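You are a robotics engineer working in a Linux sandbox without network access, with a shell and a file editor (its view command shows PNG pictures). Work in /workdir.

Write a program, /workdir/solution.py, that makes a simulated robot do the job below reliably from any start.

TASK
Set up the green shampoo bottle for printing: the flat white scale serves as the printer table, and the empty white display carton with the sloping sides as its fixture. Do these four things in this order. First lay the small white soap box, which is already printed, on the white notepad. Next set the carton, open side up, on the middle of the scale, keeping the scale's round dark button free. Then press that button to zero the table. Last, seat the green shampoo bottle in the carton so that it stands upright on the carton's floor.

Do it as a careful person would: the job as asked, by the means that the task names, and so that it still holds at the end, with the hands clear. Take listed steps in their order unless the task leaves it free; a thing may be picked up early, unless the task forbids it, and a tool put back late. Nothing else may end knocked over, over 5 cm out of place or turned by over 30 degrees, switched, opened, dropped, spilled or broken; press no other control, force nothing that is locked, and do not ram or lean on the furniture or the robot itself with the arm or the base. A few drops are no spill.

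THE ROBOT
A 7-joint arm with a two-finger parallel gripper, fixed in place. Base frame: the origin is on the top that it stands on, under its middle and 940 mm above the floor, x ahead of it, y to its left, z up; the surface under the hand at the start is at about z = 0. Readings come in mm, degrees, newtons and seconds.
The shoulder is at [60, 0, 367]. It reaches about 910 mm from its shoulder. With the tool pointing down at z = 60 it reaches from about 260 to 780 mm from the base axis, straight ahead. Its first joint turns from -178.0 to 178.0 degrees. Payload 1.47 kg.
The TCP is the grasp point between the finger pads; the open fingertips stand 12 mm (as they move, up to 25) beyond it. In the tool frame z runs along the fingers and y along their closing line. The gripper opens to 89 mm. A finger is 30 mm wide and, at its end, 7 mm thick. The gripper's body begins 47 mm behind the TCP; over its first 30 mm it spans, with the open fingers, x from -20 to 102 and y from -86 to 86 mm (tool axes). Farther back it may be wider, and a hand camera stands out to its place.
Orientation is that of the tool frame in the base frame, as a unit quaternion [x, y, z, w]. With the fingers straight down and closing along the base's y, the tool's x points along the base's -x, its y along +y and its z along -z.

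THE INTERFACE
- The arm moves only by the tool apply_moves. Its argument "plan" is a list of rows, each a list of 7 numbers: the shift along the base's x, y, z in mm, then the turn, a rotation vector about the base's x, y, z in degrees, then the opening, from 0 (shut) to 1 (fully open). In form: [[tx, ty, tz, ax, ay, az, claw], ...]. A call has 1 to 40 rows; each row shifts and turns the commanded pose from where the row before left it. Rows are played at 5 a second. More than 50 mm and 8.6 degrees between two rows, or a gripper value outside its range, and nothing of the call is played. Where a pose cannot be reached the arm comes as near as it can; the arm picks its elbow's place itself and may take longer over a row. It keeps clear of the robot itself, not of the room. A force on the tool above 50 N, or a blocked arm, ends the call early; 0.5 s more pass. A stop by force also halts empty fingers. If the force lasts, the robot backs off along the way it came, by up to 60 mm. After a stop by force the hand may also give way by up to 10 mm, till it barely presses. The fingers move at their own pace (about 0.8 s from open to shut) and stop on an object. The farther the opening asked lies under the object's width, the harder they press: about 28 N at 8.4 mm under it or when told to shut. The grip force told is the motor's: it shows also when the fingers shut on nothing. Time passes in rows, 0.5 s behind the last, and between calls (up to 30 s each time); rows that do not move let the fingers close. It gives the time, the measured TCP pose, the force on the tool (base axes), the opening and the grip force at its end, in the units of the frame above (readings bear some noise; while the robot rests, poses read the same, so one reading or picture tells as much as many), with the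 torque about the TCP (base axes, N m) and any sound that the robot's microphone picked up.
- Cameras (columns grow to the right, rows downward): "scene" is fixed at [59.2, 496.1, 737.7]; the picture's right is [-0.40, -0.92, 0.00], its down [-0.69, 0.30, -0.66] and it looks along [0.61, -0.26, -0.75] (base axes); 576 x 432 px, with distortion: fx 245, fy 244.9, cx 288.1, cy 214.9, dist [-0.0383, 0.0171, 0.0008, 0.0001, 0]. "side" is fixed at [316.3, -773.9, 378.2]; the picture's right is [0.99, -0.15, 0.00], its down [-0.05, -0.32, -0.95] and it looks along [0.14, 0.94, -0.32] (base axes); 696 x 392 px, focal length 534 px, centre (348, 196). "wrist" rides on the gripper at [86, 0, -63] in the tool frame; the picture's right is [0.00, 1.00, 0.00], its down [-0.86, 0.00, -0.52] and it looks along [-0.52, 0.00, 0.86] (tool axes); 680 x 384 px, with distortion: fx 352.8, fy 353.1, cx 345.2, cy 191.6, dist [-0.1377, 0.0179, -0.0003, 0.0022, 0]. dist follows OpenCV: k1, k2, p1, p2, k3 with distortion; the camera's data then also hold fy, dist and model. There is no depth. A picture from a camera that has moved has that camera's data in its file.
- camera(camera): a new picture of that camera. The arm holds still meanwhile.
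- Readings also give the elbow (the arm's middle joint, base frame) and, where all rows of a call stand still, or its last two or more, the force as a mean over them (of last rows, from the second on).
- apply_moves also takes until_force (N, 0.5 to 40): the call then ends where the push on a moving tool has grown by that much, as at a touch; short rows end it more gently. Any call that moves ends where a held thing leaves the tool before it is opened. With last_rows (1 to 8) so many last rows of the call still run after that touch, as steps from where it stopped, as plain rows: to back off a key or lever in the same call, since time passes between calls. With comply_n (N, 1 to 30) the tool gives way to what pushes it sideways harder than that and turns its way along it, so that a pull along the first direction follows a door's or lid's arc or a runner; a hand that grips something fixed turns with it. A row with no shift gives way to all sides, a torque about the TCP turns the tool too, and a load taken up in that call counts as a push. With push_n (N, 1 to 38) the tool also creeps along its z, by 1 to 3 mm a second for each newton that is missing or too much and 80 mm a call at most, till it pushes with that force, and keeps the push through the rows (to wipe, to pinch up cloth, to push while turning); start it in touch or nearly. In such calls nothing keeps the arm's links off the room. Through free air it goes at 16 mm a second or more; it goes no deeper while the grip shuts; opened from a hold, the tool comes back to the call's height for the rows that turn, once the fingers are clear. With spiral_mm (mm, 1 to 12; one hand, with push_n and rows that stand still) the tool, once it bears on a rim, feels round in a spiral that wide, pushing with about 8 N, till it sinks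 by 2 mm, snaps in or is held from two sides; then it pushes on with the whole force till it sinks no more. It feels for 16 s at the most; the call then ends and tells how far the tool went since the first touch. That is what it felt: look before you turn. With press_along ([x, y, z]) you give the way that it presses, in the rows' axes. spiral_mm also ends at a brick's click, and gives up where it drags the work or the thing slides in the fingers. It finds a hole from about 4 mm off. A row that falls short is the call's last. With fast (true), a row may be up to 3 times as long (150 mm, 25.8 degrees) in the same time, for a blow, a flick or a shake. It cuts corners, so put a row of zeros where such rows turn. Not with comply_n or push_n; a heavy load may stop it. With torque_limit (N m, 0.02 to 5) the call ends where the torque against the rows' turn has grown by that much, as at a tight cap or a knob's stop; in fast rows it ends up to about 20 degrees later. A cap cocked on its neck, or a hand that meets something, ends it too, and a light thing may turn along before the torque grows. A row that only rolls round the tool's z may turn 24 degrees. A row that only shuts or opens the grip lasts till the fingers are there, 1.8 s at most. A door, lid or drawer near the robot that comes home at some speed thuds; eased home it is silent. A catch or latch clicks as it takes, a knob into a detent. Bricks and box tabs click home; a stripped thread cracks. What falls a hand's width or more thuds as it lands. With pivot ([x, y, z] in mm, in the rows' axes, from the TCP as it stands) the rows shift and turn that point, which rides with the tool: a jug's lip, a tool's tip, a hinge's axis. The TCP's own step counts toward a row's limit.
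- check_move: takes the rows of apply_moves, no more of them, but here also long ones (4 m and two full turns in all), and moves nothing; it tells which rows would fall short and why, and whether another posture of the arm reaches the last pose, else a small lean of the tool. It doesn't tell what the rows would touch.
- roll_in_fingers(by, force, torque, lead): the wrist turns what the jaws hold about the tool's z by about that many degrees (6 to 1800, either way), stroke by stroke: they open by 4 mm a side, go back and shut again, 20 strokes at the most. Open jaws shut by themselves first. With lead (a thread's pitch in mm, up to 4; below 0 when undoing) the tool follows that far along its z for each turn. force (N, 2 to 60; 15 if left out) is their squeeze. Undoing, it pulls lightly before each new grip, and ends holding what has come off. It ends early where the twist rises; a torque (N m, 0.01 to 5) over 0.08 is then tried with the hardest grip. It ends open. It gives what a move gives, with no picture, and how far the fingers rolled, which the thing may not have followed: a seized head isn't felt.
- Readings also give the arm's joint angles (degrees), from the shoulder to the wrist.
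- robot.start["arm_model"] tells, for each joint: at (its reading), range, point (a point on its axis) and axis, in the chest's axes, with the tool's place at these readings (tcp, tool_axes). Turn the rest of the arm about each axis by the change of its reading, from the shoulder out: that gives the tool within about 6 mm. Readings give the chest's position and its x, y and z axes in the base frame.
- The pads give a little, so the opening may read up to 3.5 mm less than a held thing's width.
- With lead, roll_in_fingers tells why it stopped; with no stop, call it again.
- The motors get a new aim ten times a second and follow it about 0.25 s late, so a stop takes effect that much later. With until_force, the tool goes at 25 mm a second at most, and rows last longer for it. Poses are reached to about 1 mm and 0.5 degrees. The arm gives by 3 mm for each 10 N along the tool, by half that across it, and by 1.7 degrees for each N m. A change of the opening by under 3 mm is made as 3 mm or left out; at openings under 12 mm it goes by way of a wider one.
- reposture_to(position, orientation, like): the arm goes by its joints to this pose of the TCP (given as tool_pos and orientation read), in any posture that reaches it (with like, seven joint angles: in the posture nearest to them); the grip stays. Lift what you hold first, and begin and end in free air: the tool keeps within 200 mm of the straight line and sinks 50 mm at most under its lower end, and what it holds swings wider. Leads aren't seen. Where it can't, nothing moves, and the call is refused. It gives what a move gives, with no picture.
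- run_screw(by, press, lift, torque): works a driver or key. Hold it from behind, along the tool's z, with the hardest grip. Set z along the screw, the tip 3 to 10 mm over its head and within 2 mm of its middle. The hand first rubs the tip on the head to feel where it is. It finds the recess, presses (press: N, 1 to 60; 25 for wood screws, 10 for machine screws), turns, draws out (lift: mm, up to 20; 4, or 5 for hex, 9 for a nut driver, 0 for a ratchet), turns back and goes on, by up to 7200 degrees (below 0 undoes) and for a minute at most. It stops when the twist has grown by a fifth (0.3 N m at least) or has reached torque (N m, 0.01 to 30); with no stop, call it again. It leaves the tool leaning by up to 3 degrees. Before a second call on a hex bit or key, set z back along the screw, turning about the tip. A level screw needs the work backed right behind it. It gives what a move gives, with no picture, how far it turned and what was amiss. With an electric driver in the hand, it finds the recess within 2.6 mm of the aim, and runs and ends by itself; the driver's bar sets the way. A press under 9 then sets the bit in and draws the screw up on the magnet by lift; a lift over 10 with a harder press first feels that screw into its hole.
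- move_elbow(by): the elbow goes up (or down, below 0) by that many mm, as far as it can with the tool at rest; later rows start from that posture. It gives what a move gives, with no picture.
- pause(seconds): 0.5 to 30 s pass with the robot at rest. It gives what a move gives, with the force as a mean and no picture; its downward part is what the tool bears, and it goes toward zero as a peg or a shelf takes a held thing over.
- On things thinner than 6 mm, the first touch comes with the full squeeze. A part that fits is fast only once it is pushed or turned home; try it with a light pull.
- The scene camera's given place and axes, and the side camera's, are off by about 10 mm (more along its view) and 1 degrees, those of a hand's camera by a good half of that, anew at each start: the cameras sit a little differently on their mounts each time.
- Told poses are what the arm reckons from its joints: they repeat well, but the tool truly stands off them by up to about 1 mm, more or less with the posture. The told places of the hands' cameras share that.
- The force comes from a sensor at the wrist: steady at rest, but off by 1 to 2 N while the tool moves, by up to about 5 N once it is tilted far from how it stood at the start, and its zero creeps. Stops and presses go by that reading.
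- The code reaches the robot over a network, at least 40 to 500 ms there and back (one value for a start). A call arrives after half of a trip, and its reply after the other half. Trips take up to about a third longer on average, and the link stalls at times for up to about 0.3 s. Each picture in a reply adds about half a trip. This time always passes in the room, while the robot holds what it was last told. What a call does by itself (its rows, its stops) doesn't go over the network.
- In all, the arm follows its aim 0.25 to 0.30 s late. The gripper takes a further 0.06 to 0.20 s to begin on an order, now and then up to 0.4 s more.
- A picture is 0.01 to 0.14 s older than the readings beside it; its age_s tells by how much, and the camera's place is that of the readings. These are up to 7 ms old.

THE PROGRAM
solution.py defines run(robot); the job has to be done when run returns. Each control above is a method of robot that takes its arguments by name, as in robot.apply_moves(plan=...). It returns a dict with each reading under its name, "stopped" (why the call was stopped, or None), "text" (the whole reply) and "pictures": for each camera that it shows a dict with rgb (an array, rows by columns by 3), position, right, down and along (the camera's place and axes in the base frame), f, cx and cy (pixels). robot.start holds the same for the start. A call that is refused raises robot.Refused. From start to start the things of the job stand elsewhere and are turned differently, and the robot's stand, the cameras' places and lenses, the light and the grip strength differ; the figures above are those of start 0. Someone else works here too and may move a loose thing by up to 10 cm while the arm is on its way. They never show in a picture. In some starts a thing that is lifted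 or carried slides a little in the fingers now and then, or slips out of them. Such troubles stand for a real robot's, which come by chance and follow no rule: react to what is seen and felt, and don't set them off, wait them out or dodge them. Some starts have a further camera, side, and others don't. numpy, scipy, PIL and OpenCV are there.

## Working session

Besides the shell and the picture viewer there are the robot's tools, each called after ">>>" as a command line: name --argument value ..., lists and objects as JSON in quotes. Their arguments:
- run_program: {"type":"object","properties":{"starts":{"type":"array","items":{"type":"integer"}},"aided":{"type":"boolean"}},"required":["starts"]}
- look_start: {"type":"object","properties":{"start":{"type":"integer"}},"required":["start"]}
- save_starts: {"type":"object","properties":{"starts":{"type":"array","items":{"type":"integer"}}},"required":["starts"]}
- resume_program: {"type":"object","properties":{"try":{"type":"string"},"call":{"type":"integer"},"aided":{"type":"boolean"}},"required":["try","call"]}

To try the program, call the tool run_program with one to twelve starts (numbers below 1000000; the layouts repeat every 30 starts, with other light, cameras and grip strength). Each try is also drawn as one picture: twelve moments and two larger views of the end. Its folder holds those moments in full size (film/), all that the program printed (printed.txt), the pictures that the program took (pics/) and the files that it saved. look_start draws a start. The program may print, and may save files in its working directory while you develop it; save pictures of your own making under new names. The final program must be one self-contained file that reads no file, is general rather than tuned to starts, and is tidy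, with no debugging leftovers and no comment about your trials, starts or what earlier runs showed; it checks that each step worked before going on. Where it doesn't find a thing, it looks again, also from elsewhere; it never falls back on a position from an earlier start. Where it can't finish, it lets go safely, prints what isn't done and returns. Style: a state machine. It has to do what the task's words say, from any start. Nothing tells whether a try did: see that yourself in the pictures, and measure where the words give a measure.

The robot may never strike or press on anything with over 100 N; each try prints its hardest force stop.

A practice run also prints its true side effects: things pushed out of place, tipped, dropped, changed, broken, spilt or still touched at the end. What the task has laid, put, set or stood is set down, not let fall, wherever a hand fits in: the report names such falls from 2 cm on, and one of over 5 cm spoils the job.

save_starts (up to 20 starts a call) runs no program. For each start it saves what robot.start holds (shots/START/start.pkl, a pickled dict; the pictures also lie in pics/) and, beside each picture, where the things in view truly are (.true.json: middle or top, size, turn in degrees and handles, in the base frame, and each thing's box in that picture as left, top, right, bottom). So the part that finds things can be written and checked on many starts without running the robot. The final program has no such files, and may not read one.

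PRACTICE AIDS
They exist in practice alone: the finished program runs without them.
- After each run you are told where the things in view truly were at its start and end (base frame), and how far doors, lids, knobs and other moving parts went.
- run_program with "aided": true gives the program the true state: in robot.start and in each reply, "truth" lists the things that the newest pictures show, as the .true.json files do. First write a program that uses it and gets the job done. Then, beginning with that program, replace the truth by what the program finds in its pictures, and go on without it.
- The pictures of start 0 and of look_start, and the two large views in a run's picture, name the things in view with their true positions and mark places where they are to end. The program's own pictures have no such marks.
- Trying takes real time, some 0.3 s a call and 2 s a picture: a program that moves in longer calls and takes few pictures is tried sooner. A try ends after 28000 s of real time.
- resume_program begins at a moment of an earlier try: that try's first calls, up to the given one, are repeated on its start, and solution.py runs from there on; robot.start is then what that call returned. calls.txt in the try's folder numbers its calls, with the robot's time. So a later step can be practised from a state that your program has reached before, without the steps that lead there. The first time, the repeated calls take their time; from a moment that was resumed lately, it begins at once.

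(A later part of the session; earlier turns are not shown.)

>>> run_program --starts '[2,9,13,14,15]' --aided true

```text
start 2: the program ran to its end; ended at 338 s after 134 calls; force stops 0; side effects: none; picture: runs/009_start2/film.png
truly, at the start (base frame, mm): soap box middle [450.0, 148.0, 35.0], turned 0.0 degrees; returns pad middle [254.0, 148.0, 3.0], turned 119.0 degrees; display carton middle [261.0, 408.0, 48.0], turned 8.0 degrees; kitchen scale pan top [450.0, 148.0, 18.0], turned 0.0 degrees; kitchen scale tare button middle [505.0, 44.0, 19.0], slid to -0.0 (shut 0.0, open 2.0); shampoo bottle middle [568.0, 355.0, 91.0], turned -1.0 degrees; display carton top [261.0, 408.0, 3.0], turned 8.0 degrees; black cloth mask pack middle [42.0, 366.0, 27.0], turned 99.0 degrees; kids mask pack middle [78.0, 387.0, 6.0], turned 166.0 degrees; pink and green mask pack middle [45.0, 410.0, 22.0], turned -164.0 degrees; kids mask pack middle [-102.0, 432.0, 45.0], turned 116.0 degrees; kids mask pack middle [-149.0, 412.0, 67.0], turned -173.0 degrees; black cloth mask pack middle [-136.0, 403.0, 31.0], turned 148.0 degrees; kids mask pack middle [-156.0, 438.0, 57.0], turned 179.0 degrees
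truly, at the end (base frame, mm): soap box middle [254.0, 150.0, 23.0], turned 28.0 degrees; returns pad middle [254.0, 148.0, 3.0], turned 119.0 degrees; display carton middle [450.0, 148.0, 65.0], turned 90.0 degrees; kitchen scale pan top [450.0, 148.0, 18.0], turned 0.0 degrees; kitchen scale tare button middle [505.0, 44.0, 19.0], slid to -0.0 (shut 0.0, open 2.0); shampoo bottle middle [450.0, 148.0, 112.0], turned 29.0 degrees; display carton top [450.0, 148.0, 21.0], turned 90.0 degrees; kitchen scale middle [450.0, 130.0, 9.0], turned 0.0 degrees; kids mask pack middle [78.0, 387.0, 6.0], turned 166.0 degrees; black cloth mask pack middle [42.0, 366.0, 27.0], turned 99.0 degrees; pink and green mask pack middle [45.0, 410.0, 22.0], turned -164.0 degrees; sponge middle [645.0, 95.0, 16.0]; spray bottle trigger middle [746.0, 144.0, 225.0], turned to -0.0 degrees (shut 0.0, open 20.0); spray bottle middle [740.0, 180.0, 135.0], turned 100.0 degrees
truly, parts that move: kitchen scale tare button slides from 0 (shut) to 2 (open) mm: -0 at the start, -0 to 1.5 on the way, -0 at the end; spray bottle trigger turns from 0 (shut) to 20 (open) degrees: -0 at the start, -0 to -0 on the way, -0 at the end
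APPROACH: the soap box has been moved
Done.

start 9: the program ran to its end; ended at 36 s after 23 calls; force stops 0; side effects: none; picture: runs/009_start9/film.png
truly, at the start (base frame, mm): soap box middle [550.0, 98.0, 35.0], turned 0.0 degrees; returns pad middle [286.0, -140.0, 3.0], turned 0.0 degrees; display carton middle [393.0, 319.0, 48.0], turned 81.0 degrees; kitchen scale pan top [550.0, 98.0, 18.0], turned 0.0 degrees; shampoo bottle middle [758.0, 255.0, 91.0], turned -101.0 degrees; display carton top [393.0, 319.0, 3.0], turned 81.0 degrees; black cloth mask pack middle [142.0, 316.0, 27.0], turned 99.0 degrees; kids mask pack middle [178.0, 337.0, 6.0], turned 166.0 degrees; kitchen scale middle [550.0, 80.0, 9.0], turned 0.0 degrees; kids mask pack middle [-49.0, 362.0, 67.0], turned -173.0 degrees; black cloth mask pack middle [-36.0, 353.0, 31.0], turned 148.0 degrees
truly, at the end (base frame, mm): soap box middle [550.0, 98.0, 35.0], turned 0.0 degrees; returns pad middle [286.0, -140.0, 3.0], turned 0.0 degrees; display carton middle [393.0, 319.0, 48.0], turned 81.0 degrees; kitchen scale pan top [550.0, 98.0, 18.0], turned 0.0 degrees; kitchen scale tare button middle [605.0, -6.0, 19.0], slid to -0.0 (shut 0.0, open 2.0); shampoo bottle middle [758.0, 255.0, 91.0], turned -101.0 degrees
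truly, parts that move: kitchen scale tare button slides from 0 (shut) to 2 (open) mm: -0 at the start, -0 to -0 on the way, -0 at the end
SURVEY: no clear way for the arm
SURVEY: no clear way for the arm
Not done: lay the soap box on the notepad; set the carton on the middle of the scale; press the scale's button; seat the shampoo bottle in the carton.

start 13: the program ran to its end; ended at 38 s after 23 calls; force stops 0; side effects: none; picture: runs/009_start13/film.png
truly, at the start (base frame, mm): soap box middle [400.0, 198.0, 35.0], turned 0.0 degrees; returns pad middle [227.0, 170.0, 3.0], turned -170.0 degrees; display carton middle [366.0, 447.0, 48.0], turned -77.0 degrees; kitchen scale pan top [400.0, 198.0, 18.0], turned 0.0 degrees; kitchen scale tare button middle [455.0, 94.0, 19.0], slid to -0.0 (shut 0.0, open 2.0); shampoo bottle middle [562.0, 526.0, 91.0], turned 58.0 degrees; display carton top [366.0, 447.0, 3.0], turned -77.0 degrees; kitchen scale middle [400.0, 180.0, 9.0], turned 0.0 degrees; spray bottle trigger middle [696.0, 194.0, 225.0], turned to -0.0 degrees (shut 0.0, open 20.0); spray bottle middle [690.0, 230.0, 135.0], turned 100.0 degrees; sponge middle [595.0, 145.0, 16.0]; kids mask pack middle [28.0, 437.0, 6.0], turned 166.0 degrees; black cloth mask pack middle [-8.0, 416.0, 27.0], turned 99.0 degrees; pink and green mask pack middle [-5.0, 460.0, 22.0], turned -164.0 degrees
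truly, at the end (base frame, mm): soap box middle [400.0, 198.0, 35.0], turned 0.0 degrees; returns pad middle [227.0, 170.0, 3.0], turned -170.0 degrees; display carton middle [366.0, 447.0, 48.0], turned -77.0 degrees; kitchen scale pan top [400.0, 198.0, 18.0], turned 0.0 degrees; kitchen scale tare button middle [455.0, 94.0, 19.0], slid to -0.0 (shut 0.0, open 2.0); shampoo bottle middle [562.0, 526.0, 91.0], turned 58.0 degrees; display carton top [366.0, 447.0, 3.0], turned -77.0 degrees
truly, parts that move: kitchen scale tare button slides from 0 (shut) to 2 (open) mm: -0 at the start, -0 to -0 on the way, -0 at the end; spray bottle trigger turns from 0 (shut) to 20 (open) degrees: -0 at the start, -0 to -0 on the way, -0 at the end
SURVEY: no clear way for the arm
SURVEY: no clear way for the arm
Not done: lay the soap box on the notepad; set the carton on the middle of the scale; press the scale's button; seat the shampoo bottle in the carton.

start 14: the program ran to its end; ended at 34 s after 23 calls; force stops 0; side effects: none; picture: runs/009_start14/film.png
truly, at the start (base frame, mm): soap box middle [450.0, 198.0, 35.0], turned 0.0 degrees; returns pad middle [249.0, 12.0, 3.0], turned 71.0 degrees; display carton middle [296.0, 457.0, 48.0], turned -48.0 degrees; kitchen scale pan top [450.0, 198.0, 18.0], turned 0.0 degrees; kitchen scale tare button middle [505.0, 94.0, 19.0], slid to -0.0 (shut 0.0, open 2.0); shampoo bottle middle [672.0, 475.0, 91.0], turned 102.0 degrees; display carton top [296.0, 457.0, 3.0], turned -48.0 degrees; black cloth mask pack middle [42.0, 416.0, 27.0], turned 99.0 degrees; kids mask pack middle [78.0, 437.0, 6.0], turned 166.0 degrees; pink and green mask pack middle [45.0, 460.0, 22.0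], turned -164.0 degrees; kitchen scale middle [450.0, 180.0, 9.0], turned 0.0 degrees; kids mask pack middle [-102.0, 482.0, 45.0], turned 116.0 degrees; black cloth mask pack middle [-136.0, 453.0, 31.0], turned 148.0 degrees; kids mask pack middle [-149.0, 462.0, 67.0], turned -173.0 degrees
truly, at the end (base frame, mm): soap box middle [450.0, 198.0, 35.0], turned 0.0 degrees; returns pad middle [249.0, 12.0, 3.0], turned 71.0 degrees; display carton middle [296.0, 457.0, 48.0], turned -48.0 degrees; kitchen scale pan top [450.0, 198.0, 18.0], turned 0.0 degrees; kitchen scale tare button middle [505.0, 94.0, 19.0], slid to -0.0 (shut 0.0, open 2.0); shampoo bottle middle [672.0, 475.0, 91.0], turned 102.0 degrees; display carton top [296.0, 457.0, 3.0], turned -48.0 degrees
truly, parts that move: kitchen scale tare button slides from 0 (shut) to 2 (open) mm: -0 at the start, -0 to -0 on the way, -0 at the end
SURVEY: no clear way for the arm
SURVEY: no clear way for the arm
Not done: lay the soap box on the notepad; set the carton on the middle of the scale; press the scale's button; seat the shampoo bottle in the carton.

start 15: the program ran to its end; ended at 66 s after 45 calls; force stops 0; side effects: none; picture: runs/009_start15/film.png
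truly, at the start (base frame, mm): soap box middle [248.0, -200.0, 35.0], turned -90.0 degrees; returns pad middle [199.0, 122.0, 3.0], turned 69.0 degrees; display carton middle [490.0, -273.0, 48.0], turned -26.0 degrees; shampoo bottle middle [546.0, -517.0, 91.0], turned 85.0 degrees; display carton top [490.0, -273.0, 3.0], turned -26.0 degrees; spray bottle trigger middle [244.0, -496.0, 225.0], turned to -0.0 degrees (shut 0.0, open 20.0); spray bottle middle [280.0, -490.0, 135.0], turned 10.0 degrees; kitchen scale middle [230.0, -200.0, 9.0], turned -90.0 degrees; sponge middle [195.0, -395.0, 16.0]
truly, at the end (base frame, mm): soap box middle [248.0, -200.0, 35.0], turned -90.0 degrees; returns pad middle [199.0, 122.0, 3.0], turned 69.0 degrees; display carton middle [490.0, -273.0, 48.0], turned -26.0 degrees; kitchen scale pan top [248.0, -200.0, 18.0], turned -90.0 degrees; kitchen scale tare button middle [144.0, -255.0, 19.0], slid to -0.0 (shut 0.0, open 2.0); shampoo bottle middle [546.0, -517.0, 91.0], turned 85.0 degrees; display carton top [490.0, -273.0, 3.0], turned -26.0 degrees; spray bottle trigger middle [244.0, -496.0, 225.0], turned to -0.0 degrees (shut 0.0, open 20.0)
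truly, parts that move: spray bottle trigger turns from 0 (shut) to 20 (open) degrees: -0 at the start, -0 to -0 on the way, -0 at the end; kitchen scale tare button slides from 0 (shut) to 2 (open) mm: -0 at the start, -0 to -0 on the way, -0 at the end
SURVEY: no clear way for the arm
SURVEY: no clear way for the arm
Not done: lay the soap box on the notepad; set the carton on the middle of the scale; press the scale's button; seat the shampoo bottle in the carton.
```

```bash
cd /workdir; python dev/rep.py 009
```

```text
== 009_start13
  31.1 !! SETBACK Setback no clear way for the arm
  37.8 !! SETBACK Setback no clear way for the arm
  37.8 END done [] cpu 4 pics 9 setbacks 2
   min2 {} worst 0
== 009_start14
  27.6 !! SETBACK Setback no clear way for the arm
  33.5 !! SETBACK Setback no clear way for the arm
  33.5 END done [] cpu 4 pics 9 setbacks 2
   min2 {} worst 0
== 009_start15
  34.8 !! SETBACK Setback no clear way for the arm
  65.5 !! SETBACK Setback no clear way for the arm
  65.5 END done [] cpu 7 pics 18 setbacks 2
   min2 {} worst 0
== 009_start2
  37.6    panel (np.float64(-429.0), np.float64(89.3))
APPRO  116.9    [truth] soap box [450.0, 148.0, 35.0] 0.0 -> [431.0, 82.0, 35.0] 4.0 tilt 0
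 116.9 !! SETBACK Setback the soap box has been moved
 337.9 END done ['shampoo bottle', 'carton', 'scale', 'soap box'] cpu 126 pics 51 setbacks 1
   min2 {'scal': 0.54, 'note': 0.72, 'soap': 0.59, 'cart': 0.5, 'sham': 0.67} worst 3
== 009_start9
  29.6 !! SETBACK Setback no clear way for the arm
  36.1 !! SETBACK Setback no clear way for the arm
  36.1 END done [] cpu 4 pics 9 setbacks 2
   min2 {} worst 0
```

```bash
cd /workdir && wc -l parts/* && cat parts/5_plan.py
```

```text
  125 parts/1_head.py
  268 parts/2_shapes.py
  250 parts/3_arm.py
  374 parts/4_vision.py
  216 parts/5_plan.py
  344 parts/6_job.py
 1577 total


# ---------------------------------------------------------------- planning

SIGHT = unit(np.array([0.0, -0.13, 1.0]))   # camera frame: the middle of what the fingers leave free
LIFT = 25.0     # a carried thing stays low, this far above whatever is under it
SAG = 14.0      # how far it may sink in the fingers


@dataclass
class Transfer:
    """How a thing gets to its place: by which grasp, to which pose in its support's frame."""
    grasp: Grasp
    seat: np.ndarray
    way_out: list       # from the grasp out to where the hand waits and looks


class Planner:
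    """Chooses viewpoints, grasps and ways by simulating them in the room."""

    def __init__(self, arm, room, camera):
        self.arm, self.room, self.camera = arm, room, camera

    def gaps(self, poses, joints, opening, subject=None):
        """The least gap that the hand and the arm leave at each pose.

        The hand may come close to the `subject` that it works on, and its fingers to the ground."""
        obstacles = self.room.obstacles(but=subject)
        fingers = placed_balls(poses, finger_balls(opening))
        ground = clearance(fingers, self.room.ground())
        if subject is not None:
            ground = np.where(ground < 2.0, -np.inf, np.inf)
        return np.min([ground, clearance(fingers, obstacles + STAND),
                       clearance(placed_balls(poses, body_balls(opening)), obstacles + STAND + [CLUTTER]),
                       clearance(self.arm.link_balls(joints), obstacles + [CLUTTER, MAST])], axis=0)

    def rate(self, poses, opening, subject=None, least=0.5, wanted=25.0):
        """Postures for the poses and what each costs in closeness and strain (inf: no good)."""
        joints, spare = self.arm.posture(poses)
        gaps = self.gaps(poses, joints, opening, subject)
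        cost = 1.5 * np.maximum(wanted - gaps, 0) + 0.7 * np.maximum(20 - spare, 0) + 0.04 * np.abs(joints[:, 4])
        return joints, np.where((spare >= 0) & (gaps >= least), cost, np.inf)

    def simulate(self, joints, poses, opening, subject=None):
        """The gaps along the way through the poses; they are -inf where the arm can't follow."""
        way = resample(poses, 20.0, 5.0)
        postures, spare = self.arm.track(joints, way)
        able = spare >= min(0.0, self.arm.spare(joints)) - 3.0
        return np.where(able, self.gaps(way, postures, opening, subject), -np.inf)

    def drawn_in(self, pose, height):
        """The pose raised to `height` and brought toward the base, where there is room to turn."""
        outward = (pose[:3, 3] - self.arm.base) * (1, 1, 0)
        radius, rise = np.linalg.norm(outward), max(height - pose[2, 3], 0.0)
        change = max(340 - radius, 0.0) - min(max(radius - 430, 0.0), 1.2 * rise)
        return shifted(pose, change * outward / radius + (0, 0, rise))

    def free_way(self, start, joints, goal, opening):
        """A way for the empty hand, as direct as the room allows."""
        ends = np.array([start, goal])
        end_gaps = self.gaps(ends, np.array([joints, self.arm.posture(ends)[0][1]]), opening)
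        wanted, best = min(35.0, end_gaps.min() - 3.0), (-np.inf, None)
        ways = [[goal]] if apart(start, goal)[1] < 40 else []
        for height in (None, 260, 340, 420, 500):
            first, last = (pose if height is None else self.drawn_in(pose, height) for pose in ends)
            (target,), (spare,) = self.arm.posture(last[None])
            if spare > -10:
                begin = self.arm.track(joints, resample([start, first], 20.0, 5.0))[0][-1]
                ways.append([first, *self.arm.forward(np.linspace(begin, target, 16)[1:-1])[0], last, goal])
        for way in ways:
            gap = self.simulate(joints, [start, *way], opening).min()
            if gap >= wanted:
                return way
            best = max(best, (gap, way), key=lambda pair: pair[0])
        if best[0] < min(8.0, wanted - 2.0):
            raise Setback("no clear way for the arm")
        return best[1]

    def swing_is_clear(self, joints, others, opening):
        """Whether the arm has room to change from one posture to the other."""
        postures = np.linspace(joints, others, 9)
        return self.gaps(self.arm.forward(postures)[0], postures, opening).min() > 20.0

    def viewpoints(self, joints, target, distance, shape, eyes=(), slant=15.0):
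        """Tool poses that show the point `target` of a thing, the best first, unlike the views from `eyes`."""
        sight = self.camera[:3, :3] @ SIGHT
        poses, costs = [], []
        for heading, tilt, stretch in product(range(0, 360, 15), (-15, 0, 12, 24, 36, 48, 60, 72), (1.0, 1.25, 1.6)):
            pose = hand((0, 0, 0), heading, tilt)
            ray = pose[:3, :3] @ sight
            alike = sum(max(30 - angle_between(ray, target - eye), 0.0) for eye in eyes)
            poses.append(shifted(pose, target - stretch * distance * ray - pose[:3, :3] @ self.camera[:3, 3]))
            costs.append(0.7 * abs(angle_between(ray, np.array([0, 0, -1])) - slant) + 60 * (stretch - 1) + 2 * alike)
        poses = np.array(poses)
        postures, strain = self.rate(poses, FULL_OPENING, least=25.0, wanted=60.0)
        costs = np.array(costs) + 0.5 * strain + 0.12 * np.abs(postures - joints).max(axis=1)
        chosen = np.argsort(costs)[:40]
        around = target + np.array([(0, 0, 0), (45, 0, 0), (-45, 0, 0), (0, 45, 0), (0, -45, 0)])
        screens = self.room.screens(shape)
        for i in chosen:
            eye = (poses[i] @ self.camera)[:3, 3]
            costs[i] += 25 * hidden_by(screens, eye, around, 20.0).sum()
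        return [poses[i] for i in sorted(chosen, key=costs.__getitem__)[:8] if np.isfinite(costs[i])]

    def way_out(self, pose, joints, opening, subject, target):
        """A way from `pose` at the subject out into free air that keeps the point `target` in view, or None."""
        back, up, ahead = -pose[:3, 2], np.array([0.0, 0.0, 1.0]), unit(pose[:3, 0] * (1, 1, 0))
        outward = unit((pose[:3, 3] - self.arm.base) * (1, 1, 0))
        away = -outward if self.room.panel is None else -self.room.panel[:3, 0]
        clear = shifted(pose, 48 * unit(back + up))
        hovers, costs = [], []
        for lean in (0 * up, 0.8 * outward, 1.8 * outward, -0.8 * outward, 0.8 * away):
            for reach in (-1.0, -0.5, 0.0, 0.5, 1.0, 2.0):
                hovers.append(shifted(clear, 77 * unit(up + reach * ahead + lean)))
                aside = angle_between(local(hovers[-1] @ self.camera, target), SIGHT)
                costs.append(max(aside - 5, 0) + 4 * abs(reach) + 6 * np.linalg.norm(lean))
        costs = costs + 0.5 * self.rate(np.array(hovers), opening, least=8.0, wanted=30.0)[1]
        for i in np.argsort(costs)[:8]:
            way = [pose, clear, hovers[i]]
            if (np.isfinite(costs[i]) and self.simulate(joints, way, opening, subject).min() >= 0.0
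                    and self.simulate(joints, way, opening)[-4:].min() >= 0.0):
                return way[1:]
        return None

    def ground_tracks(self, held, start, end):
        """Ways of the tool from `start` to `end` that differ in their curve and in when the hand turns."""
        (first, last), _ = self.arm.posture(np.array([start, end]))
        expected = (last[0] - first[0]) - (last[6] - first[6])
        turn = expected + wrap(bearing(end[:3, 1]) - bearing(start[:3, 1]) - expected)
        pitch = Rotation.from_matrix((frame(yaw=turn) @ start)[:3, :3].T @ end[:3, :3]).as_rotvec()
        source, line = (start @ held)[:3, 3], (end @ held - start @ held)[:3, 3]
        across = unit(np.cross(line, (0, 0, 1.0)))
        for bulge, (early, late) in product((0, 45, -45, 90, -90, 140, -140), ((0.2, 0.85), (0.5, 1.0), (0.0, 0.5))):
            track = []
            for share in np.linspace(0.0, 1.0, 31):
                done = ramp(share, early, late)
                pose = frame(yaw=done * turn) @ start
                pose[:3, :3] = pose[:3, :3] @ Rotation.from_rotvec(done * pitch).as_matrix()
                spot = source + share * line + bulge * np.sin(np.pi * share) * across
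                track.append(shifted(pose, spot - (pose @ held)[:3, 3]))
            yield np.array(track), abs(bulge)

    def carry_way(self, shape, grasp, start, joints, end):
        """The lowest clear way of the loaded tool from `start` to just above `end`, or None."""
        held = np.linalg.inv(grasp.pose)
        load = placed_balls(held, shape.balls)
        balls = np.r_[hand_balls(grasp.width), load, placed_balls(shifted(held, -SAG * held[:3, 2]), shape.balls)]
        solids = self.room.obstacles(but=shape) + self.room.ground() + STAND
        lifted = shifted(np.array([start, end]), (0, 0, LIFT))
        end_gaps = gaps_to(placed_balls(lifted, balls), solids)
        ways = []
        for track, bulge in self.ground_tracks(held, start, end):
            from_ends = np.linalg.norm((track @ held)[:, None, :2, 3] - (lifted @ held)[:, :2, 3], axis=-1)
            wanted = np.minimum((end_gaps[:, None] + 0.25 * from_ends).min(axis=-1) - 1.0, 10.0)
            track = shifted(track, np.outer((placed_balls(track, load) @ (0, 0, 1, -1)).min(axis=1), (0, 0, -1)))
            heights = np.full(len(track), np.inf)
            for height in np.arange(CLUTTER_HEIGHT + 10.0 if bulge else LIFT, 225.0, 9.0):
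                rest = np.flatnonzero(np.isinf(heights))
                if len(rest):
                    gaps = gaps_to(placed_balls(shifted(track[rest], (0, 0, height)), balls), solids)
                    heights[rest[(gaps >= wanted[:, rest]).all(axis=0)]] = height
            if np.isfinite(heights).all():
                marks = np.arange(len(track))
                heights = (maximum_filter1d(heights, 3) - 14.0 * np.abs(marks[:, None] - marks)).max(axis=1)
                ways.append((heights.max() + heights.mean() + 0.12 * bulge, shifted(track, np.outer(heights, (0, 0, 1)))))
        for _, way in sorted(ways, key=lambda pair: pair[0])[:10]:
            if self.simulate(joints, [start, *way, end], grasp.width, shape).min() >= 0.0:
                return list(way)
        return None

    def transfers(self, shape, support, seats, joints, shunned=()):
        """Workable ways to bring the thing to one of the seats in the frame `support`, the best first.

        Grasps near the `shunned` tool poses come last."""
        here = self.room[shape]
        grasps = [grasp for grasp in shape.grasps()
                  if clearance(placed_balls(grasp.pose, hand_balls(grasp.opening)), shape.solids) >= 4.0]
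        starts = here @ np.array([grasp.pose for grasp in grasps])
        opening = grasps[0].opening
        picks, pick_costs = self.rate(starts, opening, shape)
        pick_costs += [grasp.cost for grasp in grasps] + 0.03 * np.abs(picks - joints).max(axis=1)
        pick_costs += [sum(max(60 - sum(apart(start, pose)), 0) for pose in shunned) for start in starts]
        pairs = [(i, seat, cost) for i in np.argsort(pick_costs)[:60] if np.isfinite(pick_costs[i])
                 for seat, cost in seats]
        if not pairs:
            return
        ends = np.array([support @ seat @ grasps[i].pose for i, seat, _ in pairs])
        drops, costs = self.rate(ends, grasps[0].release, shape)
        costs += [pick_costs[i] + cost + 0.06 * np.abs(drop - picks[i]).max() for (i, _, cost), drop in zip(pairs, drops)]
        ways_out, tried = {}, Counter()
        for k in np.argsort(costs):
            i, seat, _ = pairs[k]
            if np.isinf(costs[k]) or tried.total() >= 40:
                return
            if i not in ways_out:
                ways_out[i] = self.way_out(starts[i], picks[i], opening, shape, shape.middle(here))
            if ways_out[i] is not None and tried[i] < 5:
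                tried[i] += 1
                if self.carry_way(shape, grasps[i], starts[i], picks[i], ends[k]) is not None:
                    yield Transfer(grasps[i], seat, ways_out[i])

    def presses(self, joints):
        """Poses of the shut hand that just touch the scale's button, each with its way out."""
        button = transform(self.room[SCALE], [SCALE.button])[0]
        poses, costs = [], []
        for heading, tilt in product(range(0, 360, 15), (0, -12, 12, -24, 24, 36)):
            pose = hand((0, 0, 0), heading, tilt)
            contact = (-12.0 * np.sign(tilt), 0.0, tip_length(0.0))
            poses.append(shifted(pose, button - pose[:3, :3] @ contact))
            costs.append(abs(tilt) + 8.0 * (tilt != 0))
        postures, strain = self.rate(shifted(np.array(poses), (0, 0, 2)), 0.0, SCALE)
        costs = np.array(costs) + strain + 0.05 * np.abs(postures - joints).max(axis=1)
        for i in np.argsort(costs)[:20]:
            way = self.way_out(poses[i], postures[i], 0.0, SCALE, button) if np.isfinite(costs[i]) else None
            if way is not None:
                yield poses[i], way
```

```bash
cd /workdir && cat parts/6_job.py
```

```text
# ---------------------------------------------------------------- the job

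STEPS = {SOAP: "lay the soap box on the notepad",
         CARTON: "set the carton on the middle of the scale",
         SCALE: "press the scale's button",
         BOTTLE: "seat the shampoo bottle in the carton"}
NEEDED = (SCALE, NOTEPAD, SOAP, CARTON, BOTTLE)
TRIES_PER_STEP = 9
MOST_SETBACKS = 30

# Each sweep looks round from rings about the base: the hand's radius, height, tilt and bearings.
SWEEPS = (((425, 700, 44, (-68, -34, 0, 34, 68)), (400, 500, 19, (80, 40, 0, -40, -80))),
          ((425, 760, 52, (-72, -44, -15, 15, 44, 72)), (420, 560, 30, (76, 52, 18, -18, -52, -76))))


class State(Enum):
    SURVEY = auto()
    CHOOSE = auto()
    PLAN = auto()
    APPROACH = auto()
    GRASP = auto()
    CARRY = auto()
    SET_DOWN = auto()
    CHECK = auto()
    ZERO = auto()
    REVIEW = auto()
    RECOVER = auto()
    GIVE_UP = auto()
    END = auto()


class Job:
    """The state machine. Each state is a method that returns the next state or raises a Setback."""

    def __init__(self, robot):
        self.refused = robot.Refused
        self.mover, self.arm, self.room = Mover(robot), Arm(robot.start), Room()
        camera = np.linalg.inv(self.mover.pose) @ camera_pose(robot.start["pictures"]["wrist"])
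        self.planner = Planner(self.arm, self.room, camera)
        self.eyes = Eyes(self.mover, self.room, self.arm.base)
        self.done, self.tries, self.setbacks = set(), Counter(), 0
        self.placed = set()         # the things that the hand has set down at their seats
        self.subject = None         # the thing that the step in hand is about
        self.transfer = None
        self.engaged = False        # whether the hand is down at the subject
        self.holding = False
        self.trail = []             # the way that the held thing came
        self.shunned = []           # grasps that came to nothing

    def run(self):
        state = State.SURVEY
        while state is not State.END:
            try:
                state = getattr(self, state.name.lower())()
            except (Setback, self.refused) as setback:
                print(f"{state.name}: {setback}")
                self.setbacks += 1
                state = State.RECOVER if self.setbacks < MOST_SETBACKS else State.GIVE_UP

    # ---- states

    def survey(self):
        for rings in SWEEPS:
            views = self.sweep(rings)
            self.eyes.take_stock(views)
            if all(shape in self.room for shape in (*NEEDED, SPRAYER)) and self.room.panel is not None:
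                break
        lacking = [shape.name for shape in NEEDED if shape not in self.room]
        if lacking:
            raise Setback("not found: " + ", ".join(lacking))
        close = self.locate(SCALE)
        self.eyes.align(views + close, self.room[SCALE])
        return State.CHOOSE

    def choose(self):
        if any(shape not in self.room for shape in NEEDED):
            self.tries[State.SURVEY] += 1
            return State.SURVEY if self.tries[State.SURVEY] < 2 else State.GIVE_UP
        self.drop_undone()
        self.subject = next((shape for shape in STEPS if shape not in self.done), None)
        if self.subject is None:
            return State.REVIEW
        self.tries[self.subject] += 1
        if self.tries[self.subject] > TRIES_PER_STEP:
            return State.GIVE_UP
        return State.ZERO if self.subject is SCALE else State.PLAN

    def plan(self):
        shape = self.subject
        self.locate(shape.support)
        self.locate(shape)
        if shape in self.placed and self.room.misfit(shape) <= 1.0:
            self.done.add(shape)
            return State.CHOOSE
        support, seats = self.room[shape.support], shape.seats()
        if shape is CARTON:     # its low front is the bottle's way in
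            toward = unit(self.room[BOTTLE][:3, 3] - support[:3, 3])
            seats = [(seat, cost + 15.0 * (support @ seat)[:3, 1] @ toward) for seat, cost in seats]
        self.transfer = next(self.planner.transfers(shape, support, seats, self.mover.joints, self.shunned), None)
        if self.transfer is None:
            self.tries[shape] += 3
            raise Setback(f"no way to bring the {shape} to the {shape.support}")
        return State.APPROACH

    def approach(self):
        near, hover = self.transfer.way_out
        self.shunned.append(self.at_subject())
        self.travel(hover, self.transfer.grasp.opening)
        self.confirm(self.subject)
        self.engaged = True
        self.mover.go([near], mm=25)
        self.confirm(self.subject)
        self.mover.go([self.at_subject()], mm=8, until_force=8)
        return State.GRASP

    def grasp(self):
        self.mover.set_grip(0.0)
        if not self.grips():
            raise Setback(f"the fingers did not close on the {self.subject}")
        self.shunned.pop()
        self.placed.discard(self.subject)
        self.holding, self.trail = True, [self.mover.aim]
        return State.CARRY

    def carry(self):
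        shape, mover = self.subject, self.mover
        way = self.planner.carry_way(shape, self.transfer.grasp, mover.aim, mover.joints, self.at_seat())
        if way is None:
            self.shunned.append(self.trail[0])
            raise Setback(f"no way to carry the {shape}")
        self.trail += way
        mover.go(way[:1], mm=12)
        mover.go(way, mm=20, degrees=5)
        if not self.grips():
            raise Setback(f"the {shape} has slipped")
        self.note_load()
        if not self.eyes.unmoved(shape.support, self.eyes.view()):
            raise Setback(f"the {shape.support} has been moved")
        return State.SET_DOWN

    def set_down(self):
        self.put_down(self.at_seat())
        self.placed.add(self.subject)
        self.withdraw()
        return State.CHECK

    def check(self):
        shape = self.subject
        views = self.locate(shape)
        self.eyes.find(shape.support, views)
        if self.room.misfit(shape) > 1.0:
            raise Setback(f"the {shape} does not sit well on the {shape.support}")
        self.done.add(shape)
        return State.CHOOSE

    def zero(self):
        mover = self.mover
        if self.tries[SCALE] > 1:
            self.locate(SCALE)
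        touch, way = next(self.planner.presses(mover.joints), (None, None))
        if touch is None:
            raise Setback("no way to the scale's button")
        in_scale = np.linalg.inv(self.room[SCALE]) @ touch
        self.travel(way[-1], 0.0)
        self.confirm(SCALE)
        touch = self.room[SCALE] @ in_scale
        self.engaged = True
        mover.go([way[0], shifted(touch, (0, 0, 8))], mm=15)
        mover.follow([shifted(touch, (0, 0, -9))], mm=1.2, until_force=5 + min(2 * self.tries[SCALE], 10))
        mover.go([shifted(touch, (0, 0, 8)), *way], mm=15)
        self.engaged = False
        if not self.shows_zero():
            raise Setback("the scale does not show zero")
        self.done.add(SCALE)
        return State.CHOOSE

    def review(self):
        for shape in (SOAP, CARTON):
            views = self.locate(shape)
            self.eyes.find(shape.support, views)
        self.eyes.find(BOTTLE, views)
        self.drop_undone()
        if len(self.done) < len(STEPS):
            return State.CHOOSE
        print("Done.")
        return State.END

    def recover(self):
        self.let_go()
        return State.CHOOSE

    def give_up(self):
        try:
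            self.let_go()
        except (Setback, self.refused) as setback:
            print(f"{State.GIVE_UP.name}: {setback}")
        print("Not done: " + "; ".join(words for shape, words in STEPS.items() if shape not in self.done) + ".")
        return State.END

    # ---- what holds

    def drop_undone(self):
        """Take back the steps that no longer hold; a carton that is set anew is zeroed anew."""
        self.done -= {shape for shape in self.done if shape.support and self.room.misfit(shape) > 1.7}
        if CARTON not in self.done:
            self.done.discard(SCALE)

    def grips(self):
        width = self.transfer.grasp.width
        return max(width - 5.0, 0.4 * width) < self.mover.opening < width + 5.0

    def shows_zero(self):
        display, views = transform(self.room[SCALE], [SCALE.display])[0], [self.eyes.view()]
        while not self.eyes.shows_zero(views[-1]):
            if len(views) == 3:
                return False
            views.append(self.look(SCALE, display, 250, views))
        return True

    # ---- looking

    def sweep(self, rings):
        mover = self.mover
        if mover.aim[2, 3] < 420:
            raised = shifted(mover.aim, (0, 0, min(430 - mover.aim[2, 3], 200)))
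            mover.follow([raised, self.planner.drawn_in(raised, 520)])
        side, views = np.copysign(1, -bearing(mover.aim[:3, 3] - self.arm.base)), []
        for radius, height, tilt, bearings in rings:
            for heading in side * np.array(bearings):
                spot = transform(frame(self.arm.base, heading), [(radius, 0, height)])[0]
                self.travel(hand(spot, heading, tilt))
                views.append(self.eyes.view())
        return views

    def look(self, shape, target, distance, earlier=()):
        """A view of a point of the thing, from elsewhere than the earlier views."""
        eyes, slant = [view.eye for view in earlier], 30.0 if shape is BOTTLE or earlier else 15.0
        for pose in self.planner.viewpoints(self.mover.joints, target, distance, shape, eyes, slant):
            try:
                way = self.planner.free_way(self.mover.aim, self.mover.joints, pose, FULL_OPENING)
            except Setback:
                continue
            self.take_way(way, FULL_OPENING)
            return self.eyes.view()
        raise Setback(f"no place from which to see the {shape}")

    def inspect(self, shape):
        """Fix the thing's pose from two close views, trying further ones if need be. Returns them, or None."""
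        views = []
        for distance in (330, 330, 420, 420):
            aimed = shape.middle(self.room[shape])
            views.append(self.look(shape, aimed, distance, views))
            found = self.eyes.find(shape, views[-2:])
            if found and len(views) > 1 and np.linalg.norm(shape.middle(self.room[shape]) - aimed) < 25:
                self.eyes.glance(views[-2:], but=shape)
                return views[-2:]
        return None

    def locate(self, shape):
        """Inspect the thing where it was last seen; if it is not there, search the whole counter."""
        views, last_seen = self.inspect(shape), self.room[shape]
        for rings in SWEEPS:
            for pose, _ in [] if views else self.eyes.candidates(shape, self.sweep(rings))[:2]:
                self.room.poses[shape] = pose
                views = self.inspect(shape)
                if views:
                    break
        if not views:
            self.room.poses[shape] = last_seen
            self.tries[self.subject] += 3
            raise Setback(f"the {shape} is not to be found")
        return views

    def confirm(self, shape):
        view = self.eyes.view()
        if not self.eyes.unmoved(shape, view):
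            raise Setback(f"the {shape} has been moved")

    # ---- moving

    def at_subject(self):
        return self.room[self.subject] @ self.transfer.grasp.pose

    def at_seat(self):
        return self.room[self.subject.support] @ self.transfer.seat @ self.transfer.grasp.pose

    def note_load(self):
        self.room.poses[self.subject] = self.mover.pose @ np.linalg.inv(self.transfer.grasp.pose)

    def travel(self, goal, opening=FULL_OPENING):
        mover = self.mover
        self.take_way(self.planner.free_way(mover.aim, mover.joints, goal, max(opening, mover.opening)), opening)

    def take_way(self, way, opening):
        """Go through free air, and mend the arm's posture if it has drifted from the planned one."""
        mover = self.mover
        mover.grip = opening
        mover.go(way)
        (planned,), _ = self.arm.posture(way[-1][None])
        if np.abs(planned - mover.joints).max() > 25:
            if self.planner.swing_is_clear(mover.joints, planned, opening):
                mover.take_posture(planned)
            else:
                mover.raise_elbow()

    def put_down(self, end):
        """Lower the held thing until it is felt to stand, and open the fingers."""
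        mover, touch = self.mover, self.subject.touch
        if not mover.follow([shifted(end, (0, 0, 12))], mm=5, until_force=touch):
            mover.follow([shifted(end, (0, 0, -24))], mm=2, until_force=touch)
        self.release()

    def release(self):
        self.note_load()
        self.room.poses[self.subject] = self.room.settled(self.subject, self.room[self.subject])
        if self.grips():
            self.mover.set_grip(self.transfer.grasp.release)
        self.holding = False

    def withdraw(self):
        mover, shape = self.mover, self.subject
        way = self.planner.way_out(mover.aim, mover.joints, mover.opening, shape, shape.middle(self.room[shape]))
        mover.go(way or [shifted(mover.aim, 90 * unit((0, 0, 1) - mover.aim[:3, 2]))], mm=20)
        self.engaged = False

    def let_go(self):
        """Put a held thing back where it came from, and take the hand away."""
        mover = self.mover
        if self.holding and self.grips():
            reached = int(np.argmin([sum(apart(pose, mover.aim)) for pose in self.trail]))
            if reached == 0 or not mover.follow(self.trail[reached:0:-1], mm=20, degrees=5):
                self.put_down(self.trail[0])
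        if self.holding:
            self.release()
        elif self.engaged and self.subject is not SCALE and mover.grip == 0.0:
            mover.set_grip(self.transfer.grasp.opening)
        if self.engaged:
            self.withdraw()


def run(robot):
    Job(robot).run()
```

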